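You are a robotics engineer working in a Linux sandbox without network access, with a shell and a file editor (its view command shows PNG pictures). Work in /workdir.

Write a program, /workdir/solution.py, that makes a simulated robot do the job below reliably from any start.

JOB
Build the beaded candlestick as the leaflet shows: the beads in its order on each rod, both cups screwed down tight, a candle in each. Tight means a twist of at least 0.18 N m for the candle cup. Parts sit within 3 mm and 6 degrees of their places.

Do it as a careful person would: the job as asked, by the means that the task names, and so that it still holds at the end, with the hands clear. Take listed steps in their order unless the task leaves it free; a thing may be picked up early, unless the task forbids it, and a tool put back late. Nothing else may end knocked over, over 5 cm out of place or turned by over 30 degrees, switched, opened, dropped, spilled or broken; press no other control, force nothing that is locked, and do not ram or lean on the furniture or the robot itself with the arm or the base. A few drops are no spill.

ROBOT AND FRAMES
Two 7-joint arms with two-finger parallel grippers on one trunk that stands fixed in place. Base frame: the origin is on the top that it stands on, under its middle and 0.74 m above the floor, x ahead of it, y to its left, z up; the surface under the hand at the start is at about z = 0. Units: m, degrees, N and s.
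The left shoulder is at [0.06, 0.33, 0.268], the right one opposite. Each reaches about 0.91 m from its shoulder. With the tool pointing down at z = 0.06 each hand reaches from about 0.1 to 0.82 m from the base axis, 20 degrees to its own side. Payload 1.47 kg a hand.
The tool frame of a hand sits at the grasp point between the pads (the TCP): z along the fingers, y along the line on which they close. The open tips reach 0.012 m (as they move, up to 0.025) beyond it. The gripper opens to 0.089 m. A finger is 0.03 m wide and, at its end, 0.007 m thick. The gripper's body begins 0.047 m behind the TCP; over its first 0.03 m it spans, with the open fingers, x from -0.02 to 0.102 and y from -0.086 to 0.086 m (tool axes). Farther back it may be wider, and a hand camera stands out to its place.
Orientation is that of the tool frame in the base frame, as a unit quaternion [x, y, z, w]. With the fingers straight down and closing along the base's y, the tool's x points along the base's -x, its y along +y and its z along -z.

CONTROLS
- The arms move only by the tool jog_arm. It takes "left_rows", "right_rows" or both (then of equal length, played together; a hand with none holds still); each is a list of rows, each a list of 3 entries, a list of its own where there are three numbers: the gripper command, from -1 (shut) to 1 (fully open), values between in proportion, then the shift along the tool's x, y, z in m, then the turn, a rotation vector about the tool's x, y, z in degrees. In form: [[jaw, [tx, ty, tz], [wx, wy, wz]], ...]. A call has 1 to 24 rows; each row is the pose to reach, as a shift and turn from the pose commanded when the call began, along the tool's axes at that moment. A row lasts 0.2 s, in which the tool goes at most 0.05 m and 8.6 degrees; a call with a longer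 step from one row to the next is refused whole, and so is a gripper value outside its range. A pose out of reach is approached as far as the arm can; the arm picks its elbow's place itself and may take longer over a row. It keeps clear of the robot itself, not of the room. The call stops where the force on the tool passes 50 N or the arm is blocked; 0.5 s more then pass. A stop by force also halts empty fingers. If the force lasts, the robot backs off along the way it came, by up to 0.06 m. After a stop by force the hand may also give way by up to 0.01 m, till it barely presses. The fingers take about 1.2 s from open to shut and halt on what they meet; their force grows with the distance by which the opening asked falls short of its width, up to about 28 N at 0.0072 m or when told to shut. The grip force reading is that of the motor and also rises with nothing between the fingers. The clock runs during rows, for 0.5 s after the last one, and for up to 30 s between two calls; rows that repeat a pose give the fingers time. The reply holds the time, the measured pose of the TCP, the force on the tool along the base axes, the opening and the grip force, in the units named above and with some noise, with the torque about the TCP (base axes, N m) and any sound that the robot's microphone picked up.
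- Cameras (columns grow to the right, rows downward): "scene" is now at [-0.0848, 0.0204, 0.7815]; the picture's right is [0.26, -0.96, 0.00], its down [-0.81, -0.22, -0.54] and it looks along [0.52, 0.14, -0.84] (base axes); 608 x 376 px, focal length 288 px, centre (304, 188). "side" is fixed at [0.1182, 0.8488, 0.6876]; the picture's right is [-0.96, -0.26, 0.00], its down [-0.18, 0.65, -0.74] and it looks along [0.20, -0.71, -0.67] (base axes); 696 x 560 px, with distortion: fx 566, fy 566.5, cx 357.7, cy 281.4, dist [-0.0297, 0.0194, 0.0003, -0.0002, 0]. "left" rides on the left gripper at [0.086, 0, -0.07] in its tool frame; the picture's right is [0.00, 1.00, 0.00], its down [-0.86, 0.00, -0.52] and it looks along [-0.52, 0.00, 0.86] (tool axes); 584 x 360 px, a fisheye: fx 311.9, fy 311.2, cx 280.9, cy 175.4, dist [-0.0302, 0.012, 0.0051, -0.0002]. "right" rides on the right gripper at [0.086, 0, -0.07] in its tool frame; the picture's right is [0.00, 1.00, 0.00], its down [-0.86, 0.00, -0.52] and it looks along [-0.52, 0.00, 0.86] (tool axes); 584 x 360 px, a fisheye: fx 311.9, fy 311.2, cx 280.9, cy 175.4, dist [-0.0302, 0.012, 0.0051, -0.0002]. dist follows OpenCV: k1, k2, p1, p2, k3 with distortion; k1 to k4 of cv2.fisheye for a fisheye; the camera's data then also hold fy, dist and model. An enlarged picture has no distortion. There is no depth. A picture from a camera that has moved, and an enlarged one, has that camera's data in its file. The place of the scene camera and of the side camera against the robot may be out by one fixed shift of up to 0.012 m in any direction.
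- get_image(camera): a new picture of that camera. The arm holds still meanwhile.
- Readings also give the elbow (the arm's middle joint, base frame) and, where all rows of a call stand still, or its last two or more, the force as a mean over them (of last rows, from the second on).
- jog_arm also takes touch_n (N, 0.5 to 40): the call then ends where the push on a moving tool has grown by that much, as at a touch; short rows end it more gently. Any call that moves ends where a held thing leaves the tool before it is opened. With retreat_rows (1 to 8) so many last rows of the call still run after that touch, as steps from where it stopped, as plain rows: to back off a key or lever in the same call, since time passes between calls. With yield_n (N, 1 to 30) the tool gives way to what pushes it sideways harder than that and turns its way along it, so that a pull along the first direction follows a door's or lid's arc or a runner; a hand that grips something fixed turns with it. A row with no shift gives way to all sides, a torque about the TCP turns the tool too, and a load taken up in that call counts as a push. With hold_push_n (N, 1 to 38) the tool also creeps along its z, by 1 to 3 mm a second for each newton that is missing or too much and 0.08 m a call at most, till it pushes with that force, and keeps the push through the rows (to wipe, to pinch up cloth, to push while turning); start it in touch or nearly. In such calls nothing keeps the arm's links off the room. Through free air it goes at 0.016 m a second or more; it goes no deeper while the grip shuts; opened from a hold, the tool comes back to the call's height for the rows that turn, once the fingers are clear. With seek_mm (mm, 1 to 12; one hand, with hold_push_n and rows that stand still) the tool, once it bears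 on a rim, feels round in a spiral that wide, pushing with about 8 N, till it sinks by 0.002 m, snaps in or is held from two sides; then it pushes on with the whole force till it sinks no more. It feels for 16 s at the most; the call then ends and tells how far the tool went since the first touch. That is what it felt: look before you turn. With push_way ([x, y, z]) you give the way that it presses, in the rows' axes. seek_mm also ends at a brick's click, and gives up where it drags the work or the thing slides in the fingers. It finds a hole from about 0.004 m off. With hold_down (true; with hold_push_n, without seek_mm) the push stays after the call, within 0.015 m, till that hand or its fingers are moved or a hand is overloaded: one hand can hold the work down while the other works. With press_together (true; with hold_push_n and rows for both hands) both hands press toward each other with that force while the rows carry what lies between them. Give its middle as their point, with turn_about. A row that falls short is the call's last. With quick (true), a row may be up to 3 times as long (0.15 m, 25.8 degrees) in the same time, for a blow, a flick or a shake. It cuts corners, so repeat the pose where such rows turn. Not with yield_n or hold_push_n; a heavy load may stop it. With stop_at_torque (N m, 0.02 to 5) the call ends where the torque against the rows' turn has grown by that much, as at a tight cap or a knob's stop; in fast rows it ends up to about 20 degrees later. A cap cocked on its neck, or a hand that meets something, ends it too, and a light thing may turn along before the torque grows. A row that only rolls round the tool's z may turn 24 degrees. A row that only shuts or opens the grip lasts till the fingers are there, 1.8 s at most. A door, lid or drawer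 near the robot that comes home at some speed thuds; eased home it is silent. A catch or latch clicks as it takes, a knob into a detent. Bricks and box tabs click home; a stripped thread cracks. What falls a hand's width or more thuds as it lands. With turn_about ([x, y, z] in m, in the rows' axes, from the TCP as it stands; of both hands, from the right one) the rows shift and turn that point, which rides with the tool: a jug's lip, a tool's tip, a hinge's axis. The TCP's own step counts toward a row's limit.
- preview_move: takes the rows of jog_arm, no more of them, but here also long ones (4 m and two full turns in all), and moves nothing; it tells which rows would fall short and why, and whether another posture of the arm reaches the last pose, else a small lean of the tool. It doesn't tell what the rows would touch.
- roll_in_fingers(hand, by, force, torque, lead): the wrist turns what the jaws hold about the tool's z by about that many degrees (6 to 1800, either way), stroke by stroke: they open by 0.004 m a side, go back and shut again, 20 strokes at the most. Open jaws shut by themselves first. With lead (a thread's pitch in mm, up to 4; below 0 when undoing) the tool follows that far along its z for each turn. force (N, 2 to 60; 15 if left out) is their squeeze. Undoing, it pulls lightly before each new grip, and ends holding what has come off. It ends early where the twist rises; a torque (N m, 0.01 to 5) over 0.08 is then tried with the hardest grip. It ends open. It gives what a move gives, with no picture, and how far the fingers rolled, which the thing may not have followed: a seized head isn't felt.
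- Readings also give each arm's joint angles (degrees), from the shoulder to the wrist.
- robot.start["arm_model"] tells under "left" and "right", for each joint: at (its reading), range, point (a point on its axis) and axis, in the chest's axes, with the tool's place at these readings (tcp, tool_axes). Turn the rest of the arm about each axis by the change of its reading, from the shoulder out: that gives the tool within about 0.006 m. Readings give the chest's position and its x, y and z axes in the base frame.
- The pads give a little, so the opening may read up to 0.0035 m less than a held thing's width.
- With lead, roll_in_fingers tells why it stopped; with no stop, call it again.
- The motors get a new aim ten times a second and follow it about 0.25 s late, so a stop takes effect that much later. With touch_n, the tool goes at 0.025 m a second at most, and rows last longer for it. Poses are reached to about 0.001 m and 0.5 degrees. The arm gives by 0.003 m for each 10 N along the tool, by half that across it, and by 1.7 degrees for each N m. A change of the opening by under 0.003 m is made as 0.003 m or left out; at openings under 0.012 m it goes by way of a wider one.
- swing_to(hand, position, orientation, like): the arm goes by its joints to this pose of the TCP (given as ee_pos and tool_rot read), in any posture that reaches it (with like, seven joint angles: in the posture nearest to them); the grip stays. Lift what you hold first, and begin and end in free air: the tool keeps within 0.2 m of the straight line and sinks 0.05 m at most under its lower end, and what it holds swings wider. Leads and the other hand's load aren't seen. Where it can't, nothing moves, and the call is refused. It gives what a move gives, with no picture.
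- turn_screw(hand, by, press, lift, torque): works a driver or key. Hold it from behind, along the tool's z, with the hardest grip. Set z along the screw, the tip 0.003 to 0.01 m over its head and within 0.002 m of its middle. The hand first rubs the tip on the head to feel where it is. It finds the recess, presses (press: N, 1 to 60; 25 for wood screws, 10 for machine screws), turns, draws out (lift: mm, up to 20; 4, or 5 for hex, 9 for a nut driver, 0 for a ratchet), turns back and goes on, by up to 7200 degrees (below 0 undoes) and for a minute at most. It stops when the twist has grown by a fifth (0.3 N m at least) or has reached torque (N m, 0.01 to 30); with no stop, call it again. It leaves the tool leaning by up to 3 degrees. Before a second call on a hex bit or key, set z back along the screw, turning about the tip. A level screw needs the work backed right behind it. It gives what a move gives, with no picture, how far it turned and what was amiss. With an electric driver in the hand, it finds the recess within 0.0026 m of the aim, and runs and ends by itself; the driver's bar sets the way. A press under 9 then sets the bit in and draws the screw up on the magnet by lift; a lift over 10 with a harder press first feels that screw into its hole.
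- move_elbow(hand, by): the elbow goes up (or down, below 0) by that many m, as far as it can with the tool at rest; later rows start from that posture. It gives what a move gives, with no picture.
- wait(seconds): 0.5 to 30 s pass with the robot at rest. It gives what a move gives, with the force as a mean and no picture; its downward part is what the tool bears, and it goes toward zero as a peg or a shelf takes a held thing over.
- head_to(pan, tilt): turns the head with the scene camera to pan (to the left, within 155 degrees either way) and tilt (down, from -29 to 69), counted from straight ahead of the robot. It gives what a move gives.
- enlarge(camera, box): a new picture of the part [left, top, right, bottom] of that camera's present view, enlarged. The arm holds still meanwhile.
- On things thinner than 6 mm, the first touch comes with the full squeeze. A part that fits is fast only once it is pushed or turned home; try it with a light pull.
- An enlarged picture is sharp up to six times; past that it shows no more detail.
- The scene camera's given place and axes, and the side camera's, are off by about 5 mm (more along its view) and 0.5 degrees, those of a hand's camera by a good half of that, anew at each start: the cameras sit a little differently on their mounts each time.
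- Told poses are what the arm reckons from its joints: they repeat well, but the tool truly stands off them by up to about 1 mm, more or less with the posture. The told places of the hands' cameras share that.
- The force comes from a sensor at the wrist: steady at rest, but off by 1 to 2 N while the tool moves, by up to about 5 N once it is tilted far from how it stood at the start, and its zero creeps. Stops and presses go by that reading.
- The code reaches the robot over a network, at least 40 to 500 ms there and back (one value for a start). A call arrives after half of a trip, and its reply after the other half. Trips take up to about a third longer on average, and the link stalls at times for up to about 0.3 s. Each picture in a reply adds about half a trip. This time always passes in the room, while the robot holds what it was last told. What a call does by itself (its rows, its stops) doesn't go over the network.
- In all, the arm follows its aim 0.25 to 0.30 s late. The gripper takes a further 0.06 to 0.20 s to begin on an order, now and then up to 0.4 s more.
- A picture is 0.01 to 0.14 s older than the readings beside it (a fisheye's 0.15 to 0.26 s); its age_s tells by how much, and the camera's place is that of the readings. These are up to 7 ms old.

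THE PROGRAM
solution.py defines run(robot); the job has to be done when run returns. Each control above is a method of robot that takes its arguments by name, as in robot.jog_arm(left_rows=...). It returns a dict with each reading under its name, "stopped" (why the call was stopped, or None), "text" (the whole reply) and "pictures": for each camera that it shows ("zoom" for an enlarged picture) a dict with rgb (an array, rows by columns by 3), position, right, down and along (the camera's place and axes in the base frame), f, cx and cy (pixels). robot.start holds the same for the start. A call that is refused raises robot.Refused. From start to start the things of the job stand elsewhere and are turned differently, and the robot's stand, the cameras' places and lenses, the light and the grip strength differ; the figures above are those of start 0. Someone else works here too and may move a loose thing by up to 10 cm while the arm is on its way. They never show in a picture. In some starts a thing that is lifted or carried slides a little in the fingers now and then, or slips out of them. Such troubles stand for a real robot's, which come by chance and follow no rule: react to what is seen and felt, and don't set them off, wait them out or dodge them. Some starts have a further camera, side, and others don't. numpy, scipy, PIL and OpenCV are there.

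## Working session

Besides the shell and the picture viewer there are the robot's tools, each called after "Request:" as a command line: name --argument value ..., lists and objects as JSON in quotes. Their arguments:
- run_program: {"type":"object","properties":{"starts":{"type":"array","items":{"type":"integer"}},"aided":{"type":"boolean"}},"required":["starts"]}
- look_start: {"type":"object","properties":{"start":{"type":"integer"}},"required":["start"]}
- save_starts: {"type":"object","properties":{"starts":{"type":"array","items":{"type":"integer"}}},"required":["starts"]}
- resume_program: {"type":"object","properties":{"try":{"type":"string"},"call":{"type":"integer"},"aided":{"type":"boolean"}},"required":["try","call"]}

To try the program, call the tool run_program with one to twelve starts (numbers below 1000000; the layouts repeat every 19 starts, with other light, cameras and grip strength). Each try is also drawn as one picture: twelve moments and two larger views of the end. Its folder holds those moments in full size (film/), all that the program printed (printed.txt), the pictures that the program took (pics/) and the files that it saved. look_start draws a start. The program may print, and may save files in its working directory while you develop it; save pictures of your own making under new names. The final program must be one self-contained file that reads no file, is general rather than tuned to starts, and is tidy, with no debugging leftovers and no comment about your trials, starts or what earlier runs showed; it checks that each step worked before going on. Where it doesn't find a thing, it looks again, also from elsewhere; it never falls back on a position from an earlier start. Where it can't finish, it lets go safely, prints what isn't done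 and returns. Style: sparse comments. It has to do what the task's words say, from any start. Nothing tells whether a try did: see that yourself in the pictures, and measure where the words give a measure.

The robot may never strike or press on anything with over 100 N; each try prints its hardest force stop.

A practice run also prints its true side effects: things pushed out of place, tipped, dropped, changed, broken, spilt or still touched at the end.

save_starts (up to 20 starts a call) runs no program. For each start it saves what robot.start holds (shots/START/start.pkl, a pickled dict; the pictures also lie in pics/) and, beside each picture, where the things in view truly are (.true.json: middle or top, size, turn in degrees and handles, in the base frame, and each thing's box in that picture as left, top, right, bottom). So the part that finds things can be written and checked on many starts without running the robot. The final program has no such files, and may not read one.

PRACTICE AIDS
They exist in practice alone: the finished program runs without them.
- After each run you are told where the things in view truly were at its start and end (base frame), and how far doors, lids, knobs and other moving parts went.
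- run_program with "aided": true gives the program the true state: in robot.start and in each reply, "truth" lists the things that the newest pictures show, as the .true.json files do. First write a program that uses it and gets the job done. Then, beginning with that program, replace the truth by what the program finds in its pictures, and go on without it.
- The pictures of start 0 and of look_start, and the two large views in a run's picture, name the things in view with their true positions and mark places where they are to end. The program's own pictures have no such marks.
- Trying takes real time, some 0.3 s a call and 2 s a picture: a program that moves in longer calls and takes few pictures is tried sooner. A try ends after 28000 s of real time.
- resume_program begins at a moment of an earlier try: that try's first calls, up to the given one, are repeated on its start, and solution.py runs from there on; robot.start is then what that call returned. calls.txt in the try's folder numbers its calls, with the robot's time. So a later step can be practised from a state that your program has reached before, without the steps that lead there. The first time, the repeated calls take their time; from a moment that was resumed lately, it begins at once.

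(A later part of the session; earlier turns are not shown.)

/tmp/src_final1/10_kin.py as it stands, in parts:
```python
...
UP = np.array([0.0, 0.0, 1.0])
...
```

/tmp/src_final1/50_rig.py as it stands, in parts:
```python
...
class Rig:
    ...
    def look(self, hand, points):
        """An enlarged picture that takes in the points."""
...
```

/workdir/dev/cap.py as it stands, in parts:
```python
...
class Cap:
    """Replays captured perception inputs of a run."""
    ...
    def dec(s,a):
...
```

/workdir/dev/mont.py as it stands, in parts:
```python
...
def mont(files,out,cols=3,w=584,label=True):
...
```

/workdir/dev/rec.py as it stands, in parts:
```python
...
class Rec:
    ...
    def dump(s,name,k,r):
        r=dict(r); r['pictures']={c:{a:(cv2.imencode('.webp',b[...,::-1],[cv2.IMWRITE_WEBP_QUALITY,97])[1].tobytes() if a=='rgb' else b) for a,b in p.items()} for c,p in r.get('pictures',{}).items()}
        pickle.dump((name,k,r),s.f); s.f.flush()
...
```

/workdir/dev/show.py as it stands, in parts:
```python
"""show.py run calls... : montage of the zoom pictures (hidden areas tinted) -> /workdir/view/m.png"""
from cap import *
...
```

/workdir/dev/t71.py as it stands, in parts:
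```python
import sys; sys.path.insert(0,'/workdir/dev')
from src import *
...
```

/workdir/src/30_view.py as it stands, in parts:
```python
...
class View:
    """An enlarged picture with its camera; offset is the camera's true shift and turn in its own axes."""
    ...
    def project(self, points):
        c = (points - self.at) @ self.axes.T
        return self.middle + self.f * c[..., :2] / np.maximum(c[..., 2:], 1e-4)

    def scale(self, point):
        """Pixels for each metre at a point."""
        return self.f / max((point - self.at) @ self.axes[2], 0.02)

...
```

Request:
run_program --starts '[100,101,102,103,104,105,106,107,108]'

```text
start 100: the program ran to its end; ended at 2325 s after 886 calls; force stops 0; side effects: none; picture: runs/037_start100/film.png
truly, at the start (base frame, m): candlestick base middle [0.245, 0.08, 0.086], turned 161.0 degrees; spacer bead middle [0.141, 0.278, 0.01], turned 73.0 degrees; round bead middle [0.161, -0.087, 0.021], turned -46.0 degrees; disc bead middle [0.243, 0.354, 0.015], turned -64.0 degrees; barrel bead middle [0.145, -0.136, 0.023], turned -38.0 degrees; disc bead middle [0.298, 0.517, 0.011], turned 93.0 degrees; round bead middle [0.254, -0.268, 0.021], turned -67.0 degrees; small bead middle [0.293, 0.389, 0.019], turned 106.0 degrees; spacer bead middle [0.332, 0.001, 0.006], turned -70.0 degrees; drip dish middle [0.187, 0.468, 0.014], turned -90.0 degrees; beeswax candle middle [0.192, 0.302, 0.047], turned -26.0 degrees; spacer bead middle [0.139, 0.403, 0.01], turned -76.0 degrees; barrel bead middle [0.147, -0.026, 0.023], turned 93.0 degrees; disc bead middle [0.322, 0.346, 0.015], turned -28.0 degrees; small bead middle [0.164, 0.221, 0.01], turned 8.0 degrees; round bead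 middle [0.232, 0.229, 0.012], turned 167.0 degrees
truly, at the end (base frame, m): candlestick base middle [0.244, 0.084, 0.086], turned 160.0 degrees; spacer bead middle [0.29, 0.067, 0.154], turned 51.0 degrees; round bead middle [0.291, 0.067, 0.041], turned 91.0 degrees; disc bead middle [0.291, 0.067, 0.099], turned -68.0 degrees; barrel bead middle [0.29, 0.067, 0.079], turned -16.0 degrees; disc bead middle [0.197, 0.101, 0.063], turned -3.0 degrees; round bead middle [0.291, 0.067, 0.117], turned -10.0 degrees; small bead middle [0.196, 0.102, 0.078], turned 52.0 degrees; spacer bead middle [0.29, 0.067, 0.023], turned -21.0 degrees; drip dish middle [0.196, 0.101, 0.129], turned -171.0 degrees; beeswax candle middle [0.29, 0.067, 0.216], turned 13.0 degrees; spacer bead middle [0.197, 0.101, 0.118], turned -165.0 degrees; barrel bead middle [0.197, 0.102, 0.043], turned 30.0 degrees; disc bead middle [0.291, 0.066, 0.059], turned -36.0 degrees; small bead middle [0.291, 0.066, 0.138], turned -32.0 degrees; round bead middle [0.197, 0.101, 0.1], turned 175.0 degrees
The tall rod is done; its cup stood a twist of 0.36 N m.
The short rod is done; its cup stood a twist of 0.35 N m.

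start 101: the program ran to its end; ended at 2193 s after 716 calls; force stops 0; side effects: none; picture: runs/037_start101/film.png
truly, at the start (base frame, m): candlestick base middle [0.216, 0.16, 0.086], turned -134.0 degrees; spacer bead middle [0.175, 0.39, 0.006], turned -164.0 degrees; round bead middle [0.3, -0.044, 0.021], turned -29.0 degrees; disc bead middle [0.267, 0.436, 0.015], turned -54.0 degrees; barrel bead middle [0.246, -0.088, 0.023], turned -96.0 degrees; disc bead middle [0.342, 0.402, 0.015], turned -5.0 degrees; round bead middle [0.438, -0.164, 0.012], turned -85.0 degrees; small bead middle [0.339, 0.32, 0.019], turned 158.0 degrees; spacer bead middle [0.302, -0.187, 0.015], turned -81.0 degrees; drip dish middle [0.211, 0.543, 0.014], turned 140.0 degrees; beeswax candle middle [0.361, 0.518, 0.047], turned -90.0 degrees; spacer bead middle [0.282, 0.491, 0.015], turned 12.0 degrees; barrel bead middle [0.183, -0.05, 0.011], turned -98.0 degrees; disc bead middle [0.397, 0.433, 0.011], turned -92.0 degrees; small bead middle [0.191, 0.283, 0.01], turned -134.0 degrees; round bead middle [0.248, 0.287, 0.012], turned 169.0 degrees
truly, at the end (base frame, m): candlestick base middle [0.218, 0.166, 0.086], turned -133.0 degrees; spacer bead middle [0.253, 0.202, 0.154], turned 100.0 degrees; round bead middle [0.183, 0.13, 0.1], turned -91.0 degrees; disc bead middle [0.183, 0.129, 0.063], turned -155.0 degrees; barrel bead middle [0.184, 0.129, 0.043], turned -179.0 degrees; disc bead middle [0.252, 0.202, 0.059], turned -59.0 degrees; round bead middle [0.253, 0.202, 0.117], turned -123.0 degrees; small bead middle [0.184, 0.13, 0.078], turned 126.0 degrees; spacer bead middle [0.184, 0.129, 0.023], turned -32.0 degrees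; drip dish middle [0.184, 0.13, 0.129], turned 70.0 degrees; beeswax candle middle [0.183, 0.13, 0.18], turned -141.0 degrees; spacer bead middle [0.252, 0.202, 0.023], turned -46.0 degrees; barrel bead middle [0.253, 0.202, 0.079], turned 76.0 degrees; disc bead middle [0.252, 0.202, 0.099], turned 133.0 degrees; small bead middle [0.252, 0.202, 0.138], turned -139.0 degrees; round bead middle [0.252, 0.202, 0.041], turned 121.0 degrees
The tall rod is done; its cup stood a twist of 0.34 N m.
The short rod is done; its cup stood a twist of 0.30 N m.

start 102: the program ran to its end; ended at 2215 s after 771 calls; force stops 0; side effects: none; picture: runs/037_start102/film.png
truly, at the start (base frame, m): candlestick base middle [0.237, 0.167, 0.086], turned 165.0 degrees; spacer bead middle [0.192, 0.421, 0.015], turned -176.0 degrees; round bead middle [0.185, 0.0, 0.021], turned -90.0 degrees; disc bead middle [0.354, 0.497, 0.006], turned -160.0 degrees; barrel bead middle [0.172, -0.088, 0.023], turned 101.0 degrees; disc bead middle [0.282, 0.452, 0.015], turned -80.0 degrees; round bead middle [0.36, -0.093, 0.014], turned 174.0 degrees; small bead middle [0.314, 0.339, 0.019], turned -52.0 degrees; spacer bead middle [0.291, 0.025, 0.015], turned 160.0 degrees; drip dish middle [0.187, 0.518, 0.014], turned -90.0 degrees; beeswax candle middle [0.287, 0.397, 0.047], turned 152.0 degrees; spacer bead middle [0.32, 0.59, 0.006], turned -87.0 degrees; barrel bead middle [0.228, 0.007, 0.023], turned -106.0 degrees; disc bead middle [0.139, 0.455, 0.012], turned 90.0 degrees; small bead middle [0.168, 0.301, 0.019], turned 174.0 degrees; round bead middle [0.249, 0.301, 0.021], turned -49.0 degrees
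truly, at the end (base frame, m): candlestick base middle [0.236, 0.172, 0.086], turned 164.0 degrees; spacer bead middle [0.284, 0.158, 0.154], turned 160.0 degrees; round bead middle [0.283, 0.158, 0.041], turned -108.0 degrees; disc bead middle [0.283, 0.158, 0.099], turned 122.0 degrees; barrel bead middle [0.187, 0.187, 0.043], turned 176.0 degrees; disc bead middle [0.188, 0.186, 0.063], turned -103.0 degrees; round bead middle [0.284, 0.158, 0.117], turned -125.0 degrees; small bead middle [0.188, 0.186, 0.078], turned -160.0 degrees; spacer bead middle [0.188, 0.186, 0.023], turned -132.0 degrees; drip dish middle [0.187, 0.187, 0.129], turned 115.0 degrees; beeswax candle middle [0.187, 0.186, 0.18], turned 128.0 degrees; spacer bead middle [0.187, 0.186, 0.118], turned -138.0 degrees; barrel bead middle [0.284, 0.158, 0.079], turned -101.0 degrees; disc bead middle [0.283, 0.158, 0.059], turned 15.0 degrees; small bead middle [0.283, 0.158, 0.138], turned -139.0 degrees; round bead middle [0.187, 0.186, 0.1], turned -94.0 degrees
The tall rod is done; its cup stood a twist of 0.25 N m.
The short rod is done; its cup stood a twist of 0.33 N m.

start 103: the program ran to its end; ended at 1885 s after 690 calls; force stops 0; side effects: none; picture: runs/037_start103/film.png
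truly, at the start (base frame, m): candlestick base middle [0.395, 0.154, 0.086], turned -173.0 degrees; spacer bead middle [0.291, 0.461, 0.01], turned -165.0 degrees; round bead middle [0.318, -0.011, 0.021], turned -40.0 degrees; disc bead middle [0.292, 0.308, 0.011], turned 119.0 degrees; barrel bead middle [0.324, -0.064, 0.023], turned 58.0 degrees; disc bead middle [0.426, 0.441, 0.015], turned -51.0 degrees; round bead middle [0.514, -0.125, 0.013], turned 119.0 degrees; small bead middle [0.382, 0.384, 0.019], turned 135.0 degrees; spacer bead middle [0.293, 0.039, 0.006], turned 90.0 degrees; drip dish middle [0.337, 0.518, 0.014], turned -90.0 degrees; beeswax candle middle [0.37, 0.439, 0.047], turned -160.0 degrees; spacer bead middle [0.434, 0.399, 0.015], turned -10.0 degrees; barrel bead middle [0.37, -0.068, 0.023], turned 168.0 degrees; disc bead middle [0.497, 0.474, 0.011], turned -172.0 degrees; small bead middle [0.335, 0.33, 0.019], turned -90.0 degrees; round bead middle [0.384, 0.311, 0.021], turned -9.0 degrees
truly, at the end (base frame, m): candlestick base middle [0.396, 0.153, 0.086], turned -173.0 degrees; spacer bead middle [0.445, 0.16, 0.023], turned 59.0 degrees; round bead middle [0.347, 0.147, 0.1], turned -9.0 degrees; disc bead middle [0.445, 0.16, 0.059], turned 38.0 degrees; barrel bead middle [0.446, 0.159, 0.079], turned 92.0 degrees; disc bead middle [0.346, 0.147, 0.063], turned -76.0 degrees; round bead middle [0.446, 0.16, 0.041], turned -70.0 degrees; small bead middle [0.446, 0.16, 0.138], turned 132.0 degrees; spacer bead middle [0.347, 0.148, 0.118], turned 98.0 degrees; drip dish middle [0.446, 0.16, 0.165], turned -144.0 degrees; beeswax candle middle [0.446, 0.159, 0.216], turned 144.0 degrees; spacer bead middle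 [0.346, 0.147, 0.023], turned -69.0 degrees; barrel bead middle [0.346, 0.147, 0.043], turned -129.0 degrees; disc bead middle [0.445, 0.159, 0.099], turned 70.0 degrees; small bead middle [0.346, 0.147, 0.078], turned -68.0 degrees; round bead middle [0.446, 0.16, 0.117], turned -1.0 degrees
The tall rod is done; its cup stood a twist of 0.30 N m.
The short rod is done; its cup stood a twist of 0.30 N m.

start 104: the program ran to its end; ended at 2147 s after 778 calls; force stops 0; side effects: none; picture: runs/037_start104/film.png
truly, at the start (base frame, m): candlestick base middle [0.271, 0.11, 0.086], turned -104.0 degrees; spacer bead middle [0.185, 0.296, 0.006], turned -158.0 degrees; round bead middle [0.256, -0.055, 0.021], turned -86.0 degrees; disc bead middle [0.252, 0.388, 0.015], turned 50.0 degrees; barrel bead middle [0.235, -0.164, 0.023], turned -90.0 degrees; disc bead middle [0.235, 0.337, 0.015], turned -90.0 degrees; round bead middle [0.312, -0.182, 0.021], turned 11.0 degrees; small bead middle [0.382, 0.269, 0.019], turned 59.0 degrees; spacer bead middle [0.354, -0.129, 0.015], turned 169.0 degrees; drip dish middle [0.237, 0.468, 0.014], turned -90.0 degrees; beeswax candle middle [0.339, 0.556, 0.011], turned -179.0 degrees; spacer bead middle [0.381, 0.387, 0.015], turned -29.0 degrees; barrel bead middle [0.313, -0.084, 0.023], turned 34.0 degrees; disc bead middle [0.334, 0.338, 0.015], turned -159.0 degrees; small bead middle [0.227, 0.218, 0.01], turned 0.0 degrees; round bead middle [0.272, 0.224, 0.013], turned -170.0 degrees
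truly, at the end (base frame, m): candlestick base middle [0.271, 0.115, 0.086], turned -104.0 degrees; spacer bead middle [0.283, 0.163, 0.154], turned 88.0 degrees; round bead middle [0.283, 0.163, 0.041], turned 111.0 degrees; disc bead middle [0.283, 0.163, 0.099], turned -8.0 degrees; barrel bead middle [0.284, 0.164, 0.079], turned -88.0 degrees; disc bead middle [0.259, 0.066, 0.063], turned -73.0 degrees; round bead middle [0.259, 0.066, 0.1], turned -4.0 degrees; small bead middle [0.283, 0.164, 0.138], turned 62.0 degrees; spacer bead middle [0.283, 0.164, 0.023], turned -163.0 degrees; drip dish middle [0.258, 0.066, 0.129], turned 140.0 degrees; beeswax candle middle [0.259, 0.066, 0.18], turned -171.0 degrees; spacer bead middle [0.259, 0.066, 0.118], turned -112.0 degrees; barrel bead middle [0.259, 0.067, 0.043], turned 37.0 degrees; disc bead middle [0.282, 0.164, 0.059], turned 145.0 degrees; small bead middle [0.259, 0.067, 0.078], turned -13.0 degrees; round bead middle [0.283, 0.163, 0.117], turned 173.0 degrees
The tall rod is done; its cup stood a twist of 0.30 N m.
The short rod is done; its cup stood a twist of 0.33 N m.

start 105: the program ran to its end; ended at 2547 s after 861 calls; force stops 0; side effects: none; picture: runs/037_start105/film.png
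truly, at the start (base frame, m): candlestick base middle [0.231, 0.085, 0.086], turned -154.0 degrees; spacer bead middle [0.249, 0.378, 0.015], turned 108.0 degrees; round bead middle [0.16, -0.058, 0.021], turned 25.0 degrees; disc bead middle [0.309, 0.418, 0.015], turned -18.0 degrees; barrel bead middle [0.206, -0.102, 0.023], turned -13.0 degrees; disc bead middle [0.331, 0.329, 0.015], turned -177.0 degrees; round bead middle [0.332, -0.141, 0.021], turned 18.0 degrees; small bead middle [0.314, 0.258, 0.019], turned -6.0 degrees; spacer bead middle [0.304, -0.093, 0.015], turned -41.0 degrees; drip dish middle [0.187, 0.468, 0.014], turned -90.0 degrees; beeswax candle middle [0.204, 0.344, 0.047], turned -75.0 degrees; spacer bead middle [0.293, 0.375, 0.015], turned -122.0 degrees; barrel bead middle [0.245, -0.107, 0.023], turned -90.0 degrees; disc bead middle [0.143, 0.379, 0.011], turned -60.0 degrees; small bead middle [0.172, 0.295, 0.019], turned -67.0 degrees; round bead middle [0.22, 0.163, 0.012], turned 92.0 degrees
truly, at the end (base frame, m): candlestick base middle [0.237, 0.089, 0.086], turned -151.0 degrees; spacer bead middle [0.28, 0.113, 0.023], turned 78.0 degrees; round bead middle [0.193, 0.065, 0.1], turned 29.0 degrees; disc bead middle [0.28, 0.112, 0.059], turned -77.0 degrees; barrel bead middle [0.193, 0.065, 0.043], turned -49.0 degrees; disc bead middle [0.193, 0.065, 0.063], turned 160.0 degrees; round bead middle [0.28, 0.112, 0.117], turned -178.0 degrees; small bead middle [0.193, 0.064, 0.078], turned -54.0 degrees; spacer bead middle [0.193, 0.065, 0.118], turned 11.0 degrees; drip dish middle [0.193, 0.065, 0.129], turned 142.0 degrees; beeswax candle middle [0.193, 0.065, 0.18], turned -52.0 degrees; spacer bead middle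 [0.193, 0.065, 0.023], turned -139.0 degrees; barrel bead middle [0.281, 0.113, 0.079], turned -66.0 degrees; disc bead middle [0.281, 0.113, 0.099], turned -23.0 degrees; small bead middle [0.281, 0.113, 0.138], turned -41.0 degrees; round bead middle [0.28, 0.112, 0.041], turned 103.0 degrees
The tall rod is done; its cup stood a twist of 0.35 N m.
The short rod is done; its cup stood a twist of 0.29 N m.

start 106: the program ran to its end; ended at 1950 s after 668 calls; force stops 0; side effects: none; picture: runs/037_start106/film.png
truly, at the start (base frame, m): candlestick base middle [0.341, 0.145, 0.086], turned 36.0 degrees; spacer bead middle [0.32, 0.382, 0.015], turned 5.0 degrees; round bead middle [0.283, -0.049, 0.021], turned -88.0 degrees; disc bead middle [0.433, 0.333, 0.015], turned -16.0 degrees; barrel bead middle [0.288, -0.163, 0.023], turned -88.0 degrees; disc bead middle [0.239, 0.333, 0.012], turned 82.0 degrees; round bead middle [0.369, -0.184, 0.021], turned -69.0 degrees; small bead middle [0.434, 0.378, 0.019], turned 18.0 degrees; spacer bead middle [0.425, -0.099, 0.015], turned -121.0 degrees; drip dish middle [0.259, 0.41, 0.014], turned -130.0 degrees; beeswax candle middle [0.401, 0.5, 0.047], turned -2.0 degrees; spacer bead middle [0.387, 0.439, 0.015], turned 112.0 degrees; barrel bead middle [0.368, -0.093, 0.023], turned -164.0 degrees; disc bead middle [0.38, 0.34, 0.015], turned 170.0 degrees; small bead middle [0.285, 0.28, 0.019], turned -90.0 degrees; round bead middle [0.345, 0.28, 0.021], turned -90.0 degrees
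truly, at the end (base frame, m): candlestick base middle [0.338, 0.149, 0.086], turned 36.0 degrees; spacer bead middle [0.378, 0.178, 0.023], turned -60.0 degrees; round bead middle [0.297, 0.119, 0.041], turned -150.0 degrees; disc bead middle [0.298, 0.119, 0.099], turned -42.0 degrees; barrel bead middle [0.378, 0.178, 0.043], turned -106.0 degrees; disc bead middle [0.297, 0.119, 0.059], turned 153.0 degrees; round bead middle [0.379, 0.178, 0.1], turned -42.0 degrees; small bead middle [0.298, 0.119, 0.138], turned -27.0 degrees; spacer bead middle [0.298, 0.119, 0.154], turned -131.0 degrees; drip dish middle [0.298, 0.119, 0.165], turned 151.0 degrees; beeswax candle middle [0.297, 0.119, 0.216], turned -48.0 degrees; spacer bead middle [0.379, 0.178, 0.118], turned 94.0 degrees; barrel bead middle [0.298, 0.119, 0.079], turned 161.0 degrees; disc bead middle [0.378, 0.179, 0.063], turned 146.0 degrees; small bead middle [0.378, 0.178, 0.078], turned -129.0 degrees; round bead middle [0.297, 0.119, 0.117], turned -99.0 degrees
The tall rod is done; its cup stood a twist of 0.34 N m.
The short rod is done; its cup stood a twist of 0.24 N m.

start 107: the program ran to its end; ended at 1845 s after 674 calls; force stops 0; side effects: none; picture: runs/037_start107/film.png
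truly, at the start (base frame, m): candlestick base middle [0.33, 0.14, 0.086], turned 44.0 degrees; spacer bead middle [0.366, 0.545, 0.015], turned -171.0 degrees; round bead middle [0.285, -0.012, 0.021], turned -89.0 degrees; disc bead middle [0.446, 0.472, 0.011], turned -39.0 degrees; barrel bead middle [0.354, -0.101, 0.023], turned 96.0 degrees; disc bead middle [0.242, 0.383, 0.011], turned -38.0 degrees; round bead middle [0.405, -0.087, 0.021], turned 150.0 degrees; small bead middle [0.285, 0.388, 0.019], turned 10.0 degrees; spacer bead middle [0.364, -0.149, 0.015], turned 85.0 degrees; drip dish middle [0.287, 0.518, 0.014], turned -90.0 degrees; beeswax candle middle [0.425, 0.381, 0.047], turned -17.0 degrees; spacer bead middle [0.237, 0.444, 0.009], turned -103.0 degrees; barrel bead middle [0.292, -0.086, 0.023], turned 161.0 degrees; disc bead middle [0.375, 0.45, 0.015], turned -42.0 degrees; small bead middle [0.354, 0.345, 0.019], turned 167.0 degrees; round bead middle [0.383, 0.261, 0.012], turned 72.0 degrees
truly, at the end (base frame, m): candlestick base middle [0.331, 0.143, 0.086], turned 43.0 degrees; spacer bead middle [0.293, 0.109, 0.154], turned 121.0 degrees; round bead middle [0.294, 0.108, 0.041], turned -128.0 degrees; disc bead middle [0.294, 0.109, 0.099], turned -153.0 degrees; barrel bead middle [0.295, 0.108, 0.079], turned 57.0 degrees; disc bead middle [0.294, 0.108, 0.059], turned -173.0 degrees; round bead middle [0.294, 0.108, 0.117], turned 80.0 degrees; small bead middle [0.294, 0.109, 0.138], turned -48.0 degrees; spacer bead middle [0.367, 0.177, 0.118], turned 120.0 degrees; drip dish middle [0.367, 0.178, 0.129], turned 180.0 degrees; beeswax candle middle [0.366, 0.177, 0.18], turned -32.0 degrees; spacer bead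 middle [0.294, 0.109, 0.023], turned -43.0 degrees; barrel bead middle [0.367, 0.177, 0.043], turned 152.0 degrees; disc bead middle [0.367, 0.177, 0.063], turned -100.0 degrees; small bead middle [0.367, 0.177, 0.078], turned 129.0 degrees; round bead middle [0.367, 0.177, 0.1], turned 51.0 degrees
The tall rod is done; its cup stood a twist of 0.37 N m.
The short rod is done; its cup stood a twist of 0.31 N m.

start 108: the program ran to its end; ended at 2110 s after 761 calls; force stops 0; side effects: none; picture: runs/037_start108/film.png
truly, at the start (base frame, m): candlestick base middle [0.216, 0.163, 0.086], turned -57.0 degrees; spacer bead middle [0.26, 0.459, 0.015], turned 116.0 degrees; round bead middle [0.205, -0.091, 0.021], turned -158.0 degrees; disc bead middle [0.397, 0.431, 0.011], turned 122.0 degrees; barrel bead middle [0.306, -0.065, 0.023], turned -106.0 degrees; disc bead middle [0.189, 0.378, 0.012], turned 109.0 degrees; round bead middle [0.415, -0.106, 0.013], turned 84.0 degrees; small bead middle [0.351, 0.369, 0.019], turned -156.0 degrees; spacer bead middle [0.385, -0.06, 0.015], turned 166.0 degrees; drip dish middle [0.203, 0.534, 0.014], turned 70.0 degrees; beeswax candle middle [0.348, 0.461, 0.047], turned 175.0 degrees; spacer bead middle [0.333, 0.272, 0.006], turned -86.0 degrees; barrel bead middle [0.254, -0.072, 0.023], turned -126.0 degrees; disc bead middle [0.295, 0.387, 0.015], turned -90.0 degrees; small bead middle [0.326, 0.133, 0.01], turned -84.0 degrees; round bead middle [0.211, 0.274, 0.013], turned 2.0 degrees
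truly, at the end (base frame, m): candlestick base middle [0.216, 0.163, 0.086], turned -57.0 degrees; spacer bead middle [0.189, 0.205, 0.023], turned 65.0 degrees; round bead middle [0.189, 0.205, 0.041], turned 101.0 degrees; disc bead middle [0.188, 0.205, 0.099], turned -27.0 degrees; barrel bead middle [0.242, 0.121, 0.043], turned -43.0 degrees; disc bead middle [0.189, 0.205, 0.059], turned -114.0 degrees; round bead middle [0.188, 0.205, 0.117], turned 69.0 degrees; small bead middle [0.243, 0.121, 0.078], turned 172.0 degrees; spacer bead middle [0.188, 0.206, 0.154], turned -160.0 degrees; drip dish middle [0.243, 0.121, 0.129], turned -55.0 degrees; beeswax candle middle [0.243, 0.121, 0.18], turned 47.0 degrees; spacer bead middle [0.243, 0.122, 0.023], turned -122.0 degrees; barrel bead middle [0.188, 0.205, 0.079], turned -28.0 degrees; disc bead middle [0.243, 0.12, 0.063], turned -168.0 degrees; small bead middle [0.188, 0.206, 0.138], turned -88.0 degrees; round bead middle [0.243, 0.121, 0.1], turned 115.0 degrees
The tall rod is done; its cup stood a twist of 0.35 N m.
The short rod is done; its cup stood a twist of 0.30 N m.
```

```bash
cd /workdir; head -5 runs/037_start100/calls.txt | cut -c1-300; ls runs/037_start100/pics | tail -6; cat dev/mont.py; for s in 100 101 102 103 104 105 106 107 108; do echo "$s: $(grep -c -i 'left the tool' runs/037_start$s/calls.txt) $(grep -c -i 'thud' runs/037_start$s/calls.txt) $(grep -c -i 'refus' runs/037_start$s/calls.txt)"; done
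```

```text
1 1.3 s head_to
2 1.4 s enlarge
3 4.7 s swing_to
4 6.5 s swing_to
5 8.2 s swing_to
938_zoom.json
938_zoom.png
940_zoom.json
940_zoom.png
948_zoom.json
948_zoom.png
import sys,cv2,numpy as np,os
def mont(files,out,cols=3,w=584,label=True):
    ims=[]
    for f in files:
        im=cv2.imread(f) if isinstance(f,str) else f
        s=w/im.shape[1]
        im=cv2.resize(im,None,fx=s,fy=s,interpolation=cv2.INTER_AREA if s<1 else cv2.INTER_CUBIC)[:, :w]
        if label and isinstance(f,str): cv2.putText(im,os.path.basename(f)[:-4],(3,14),0,0.5,(0,255,255),1,cv2.LINE_AA)
        ims.append(im)
    rows=[]
    for i in range(0,len(ims),cols):
        r=ims[i:i+cols]; h=max(a.shape[0] for a in r)
        row=np.zeros((h,w*cols,3),np.uint8)
        for j,a in enumerate(r): row[:a.shape[0],j*w:j*w+a.shape[1]]=a
        rows.append(row)
    cv2.imwrite(out,np.vstack(rows))
if __name__=='__main__':
    mont(sys.argv[4:],sys.argv[1],int(sys.argv[2]),int(sys.argv[3]))
100: 0 0 0
101: 0 0 0
102: 0 0 0
103: 0 0 0
104: 0 0 0
105: 0 0 0
106: 0 0 0
107: 0 0 0
108: 0 0 0
```

```bash
cd /workdir; cat > dev/ends.py <<'E'
import sys,glob,cv2; sys.path.insert(0,'/workdir/dev')
from mont import mont
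ims=[]
for run in sys.argv[1:]:
    last=sorted(glob.glob(f'/workdir/runs/{run}/film/11_*.png'))[0]
    im=cv2.imread(last); h,w=im.shape[:2]
    im=im[int(.2*h):int(.8*h),int(.32*w):int(.68*w)]
    pics=sorted(glob.glob(f'/workdir/runs/{run}/pics/*_zoom.png'),key=lambda f:int(f.split('/')[-1].split('_')[0]))
    a=cv2.resize(im,(400,400),interpolation=cv2.INTER_CUBIC); cv2.putText(a,run,(3,14),0,0.5,(0,255,255),1,cv2.LINE_AA)
    ims+=[a,cv2.resize(cv2.imread(pics[-1]),(400,400))]
mont(ims,'/workdir/view/m.png',6,300)
E
python3 dev/ends.py 037_start{100..108}; sed -n 700,730p runs/037_start100/calls.txt; cat runs/037_start100/printed.txt; cat runs/037_start100/pics/948_zoom.json | cut -c1-600
```

```text
700 1751.9 s enlarge
701 1755.2 s jog_arm
702 1756.5 s jog_arm
703 1759.1 s jog_arm
704 1760.2 s jog_arm
705 1761.6 s jog_arm
706 1763.7 s jog_arm
707 1764.8 s jog_arm
708 1764.9 s enlarge
709 1767.1 s jog_arm
710 1768.8 s swing_to
711 1771.6 s swing_to
712 1778.7 s jog_arm
713 1778.8 s enlarge
714 1781.5 s jog_arm
715 1781.6 s enlarge
716 1785.1 s jog_arm
717 1788.1 s jog_arm
718 1789.8 s jog_arm
719 1798.4 s jog_arm
720 1799.9 s swing_to
721 1801.4 s swing_to
722 1803.5 s swing_to
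723 1812.0 s jog_arm
724 1813.5 s jog_arm
725 1814.7 s jog_arm
726 1823.3 s jog_arm
727 1825.9 s swing_to
728 1827.8 s jog_arm
729 1827.8 s enlarge
730 1828.0 s enlarge
The tall rod is done; its cup stood a twist of 0.36 N m.
The short rod is done; its cup stood a twist of 0.35 N m.
{"position": [0.2957, 0.0717, 0.425], "right": [-0.7079, 0.7063, 0.0066], "down": [0.6638, 0.6685, -0.3353], "along": [-0.2412, -0.2329, -0.9421], "f": 1431.7, "cx": 306.8, "cy": -155.6, "age_s": 0.2}
```

View /workdir/view/m.png

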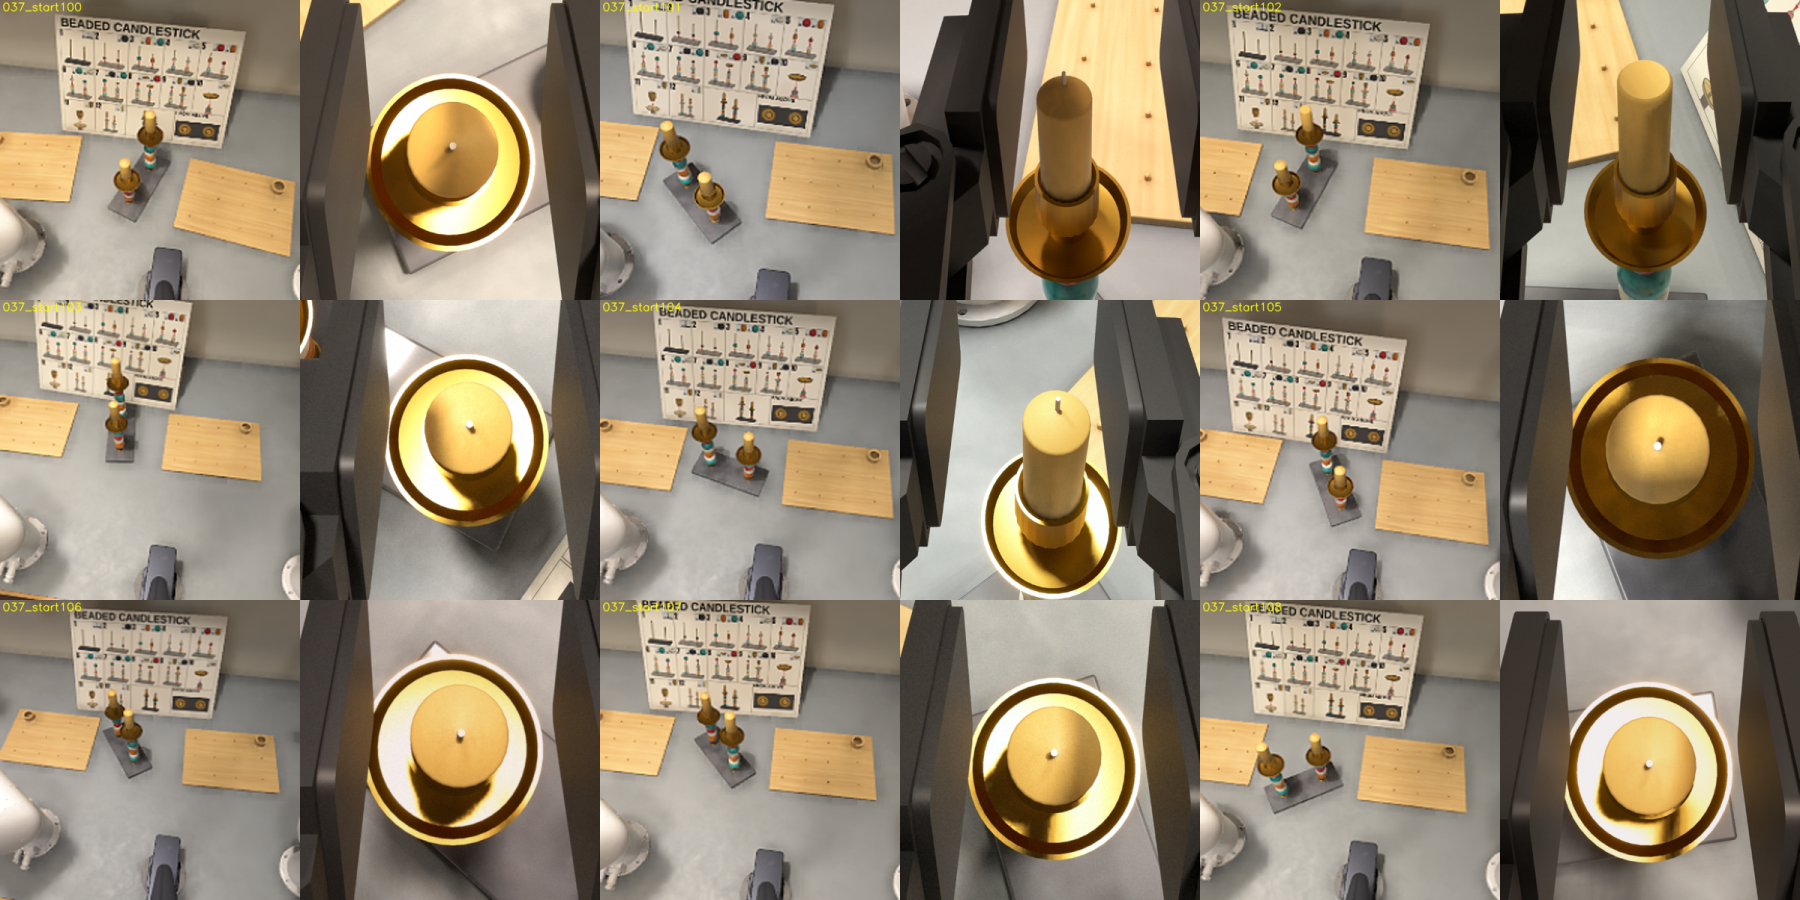

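```bash
cd /workdir; cat > dev/lastpics.py <<'E'
import sys,glob,cv2; sys.path.insert(0,'/workdir/dev')
from mont import mont
run,n=sys.argv[1],int(sys.argv[2])
pics=sorted(glob.glob(f'/workdir/runs/{run}/pics/*_zoom.png'),key=lambda f:int(f.split('/')[-1].split('_')[0]))
mont(pics[-n:],'/workdir/view/m.png',4,420)
E
python3 dev/lastpics.py 037_start102 12
```

```text
(no output)
```

View /workdir/view/m.png

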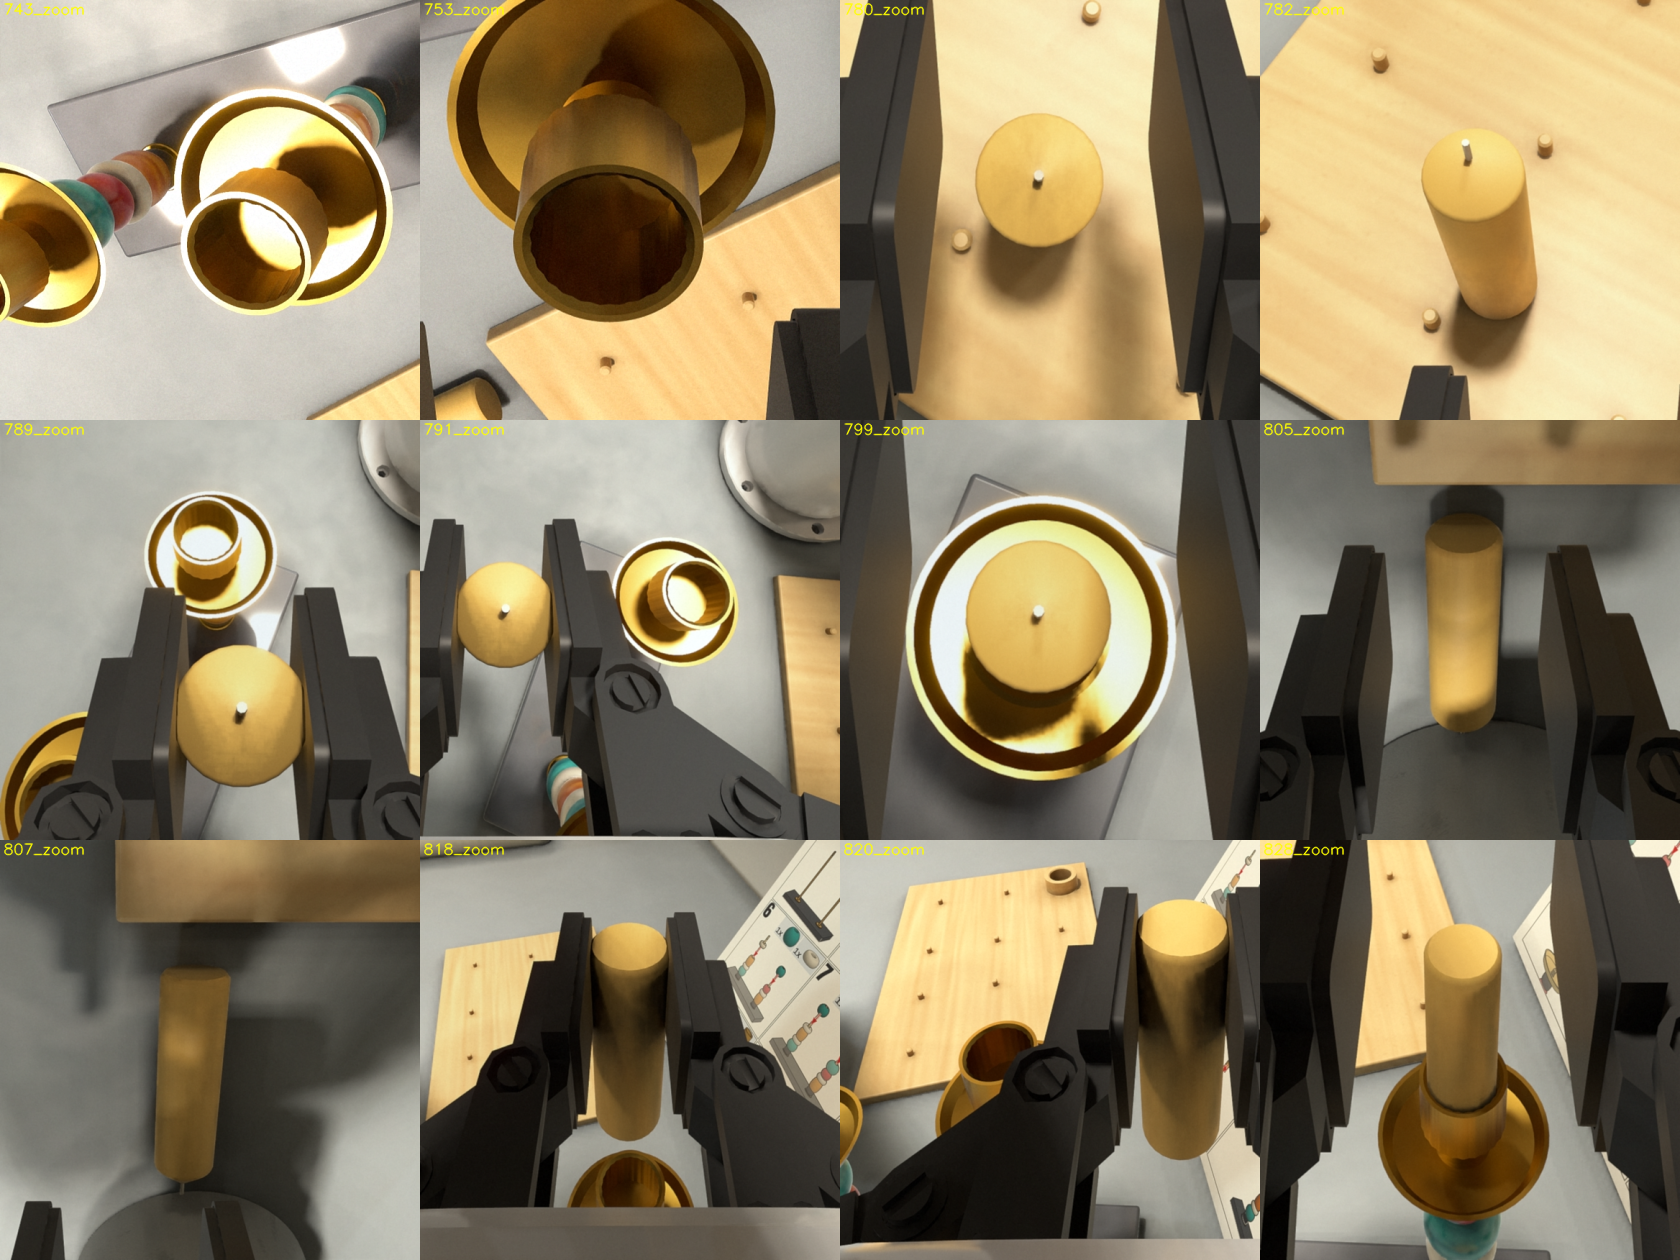

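```bash
cd /workdir; cat dev/cap.py; ls -d runs/02[1-9]* runs/03* | tr '\n' ' '
```

```text
from sv import *
import os
class Cap:
    """Replays captured perception inputs of a run."""
    def __init__(s,run):
        s.run=run; s.C=calls(run); s.items=[]
        with open(f'/workdir/runs/{run}/cap.pkl','rb') as f:
            while True:
                try: s.items.append(pickle.load(f))
                except EOFError: break
    def view(s,i,offset=np.zeros(6),grey=None,hidden=None):
        class Fake: Refused=Exception
        f=Fake(); f.start=next(c[2] for c in s.C[i::-1] if 'left_ee_pos' in c[2]); rig=Rig(f); n,k,r=s.C[i]
        f.enlarge=lambda **kk:{'pictures':{'zoom':decode(r['pictures']['zoom'])}}
        rig.offset[k['camera']]=offset; v=rig.enlarge(k['camera'],k['box']); v.index=i
        if grey is not None: v.grey=grey
        return v if hidden is None else v.without(hidden)
    def dec(s,a):
        if isinstance(a,list): return [s.dec(b) for b in a]
        if isinstance(a,tuple) and a and isinstance(a[0],str):
            if a[0]=='View': return s.view(*a[1:])
            if a[0]=='Kind': return KN[a[1]]
            if a[0]=='Rod': return ROD_ENDS[a[1]]
            d={k:s.dec(b) for k,b in a[1].items()}
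            if a[0]=='Part':
                p=Part(d['kind'],d['at'],d['axis']); p.__dict__.update(d); return p
            o=globals()[a[0]].__new__(globals()[a[0]]); o.__dict__.update(d); return o
        return a
    def get(s,name,ns=None):
        for n,i,a,k in s.items:
            if n==name and (ns is None or i in ns): yield i,s.dec(a),k
def shade(v):
    v=copy.copy(v); v.rgb=np.where(v.open[...,None]>0,v.rgb,v.rgb//2+np.uint8([0,0,90])); return v
runs/021_start0 runs/021_start1 runs/021_start2 runs/021_start3 runs/021_start4 runs/021_start5 runs/022_start0 runs/023_start10 runs/023_start11 runs/023_start12 runs/023_start13 runs/023_start14 runs/023_start15 runs/023_start16 runs/023_start4 runs/023_start5 runs/023_start6 runs/023_start7 runs/023_start9 runs/024_start0 runs/025_start10 runs/025_start11 runs/025_start12 runs/025_start13 runs/025_start14 runs/025_start15 runs/025_start16 runs/025_start17 runs/025_start18 runs/026_start10 runs/026_start14 runs/026_start15 runs/026_start16 runs/026_start17 runs/026_start18 runs/026_start4 runs/026_start5 runs/027_start0 runs/028_start24 runs/028_start25 runs/028_start26 runs/028_start27 runs/028_start29 runs/028_start30 runs/028_start31 runs/028_start32 runs/028_start33 runs/029_start33 runs/030_start19 runs/030_start20 runs/030_start21 runs/030_start22 runs/030_start23 runs/030_start24 runs/030_start32 runs/030_start33 runs/030_start35 runs/031_start28 runs/031_start34 runs/031_start36 runs/031_start37 runs/031_start40 runs/031_start43 runs/031_start48 runs/031_start51 runs/031_start54 runs/032_start51 runs/033_start38 runs/033_start39 runs/033_start41 runs/033_start42 runs/033_start43 runs/033_start44 runs/033_start45 runs/033_start46 runs/033_start47 runs/034_start43 runs/035_start43 runs/036_start49 runs/036_start50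 runs/036_start52 runs/036_start55 runs/036_start59 runs/036_start62 runs/036_start67 runs/036_start70 runs/036_start73 runs/037_start100 runs/037_start101 runs/037_start102 runs/037_start103 runs/037_start104 runs/037_start105 runs/037_start106 runs/037_start107 runs/037_start108 
```

```bash
cd /workdir/dev; export OMP_NUM_THREADS=1 OPENBLAS_NUM_THREADS=1; cat > t72.py <<'E'
"""Collects every candle's close look, in-hand looks and confirm look."""
from cap import *
import glob
out=[]
runs=[r.split('/')[-1] for r in sorted(glob.glob('/workdir/runs/0[23]*')) if os.path.exists(r+'/cap.pkl') and r.split('/')[-1][:3] in('026','028','030','031','033','036')]
for run in runs:
    try: c=Cap(run)
    except Exception as e: print(run,e); continue
    for n,i,a,k in c.items:
        if n=='locate_closely': kind=a[0][1]['kind'][1]
        elif n=='locate_held': kind=a[0][1]['kind'][1]
        elif n=='locate_upright': kind=a[0][1] if a[0][0]=='Kind' else None
        else: continue
        if kind!='candle': continue
        d=c.dec(a); views=d[1]
        enc=[]
        for v in views:
            w=dict(v.__dict__); w['cache']={}; w['rgb']=c.C[v.index][2]['pictures']['zoom']['rgb']; w['open']=cv2.imencode('.png',v.open)[1].tobytes(); enc.append(w)
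        out.append((run,n,i,a,enc))
    del c
pickle.dump(out,open('/workdir/dev/candles.pkl','wb')); print(len(out),collections.Counter(o[1] for o in out) if (collections:=__import__('collections')) else 0)
E
time python3 t72.py
```

```text
368 Counter({'locate_held': 180, 'locate_closely': 102, 'locate_upright': 86})
real	0m13.802s
user	0m12.395s
sys	0m0.654s
```

```bash
cd /workdir/dev; export OMP_NUM_THREADS=1 OPENBLAS_NUM_THREADS=1; cat > cd.py <<'E'
from cap import *
def load():
    out=[]; c=Cap.__new__(Cap)
    for run,n,i,a,enc in pickle.load(open('/workdir/dev/candles.pkl','rb')):
        out.append((run,n,i,a,enc))
    return out
def dec(item):
    run,n,i,a,enc=item; c=Cap.__new__(Cap); views=[]
    for w in enc:
        v=View.__new__(View); v.__dict__.update(w); v.cache={}
        v.rgb=cv2.imdecode(np.frombuffer(w['rgb'],np.uint8),1)[...,::-1].copy(); v.open=cv2.imdecode(np.frombuffer(w['open'],np.uint8),0); views.append(v)
    return [c.dec(a[0]),views]+[c.dec(b) for b in a[2:]]
def crop(v,at,size,px=150):
    u=v.project(at); h=size*v.scale(at)
    M=np.array([[px/2/h,0,px/2-u[0]*px/2/h],[0,px/2/h,px/2-u[1]*px/2/h]])
    return cv2.warpAffine(cv2.GaussianBlur(v.rgb,(0,0),max(0.01,0.4*h*2/px)),M,(px,px))[...,::-1].copy()
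E
cat > t73.py <<'E'
from cd import *
ims=[]
for it in load():
    if it[1]=='locate_upright':
        k,views,at,span=dec(it); im=crop(views[-1],at+0.033*UP,0.022); cv2.putText(im,it[0].replace('_start','_')+' %d'%it[2],(2,12),0,0.42,(0,255,255),1,cv2.LINE_AA); ims.append(im)
mont(ims,'/workdir/view/m.png',12,150)
E
python3 t73.py
```

```text
(no output)
```

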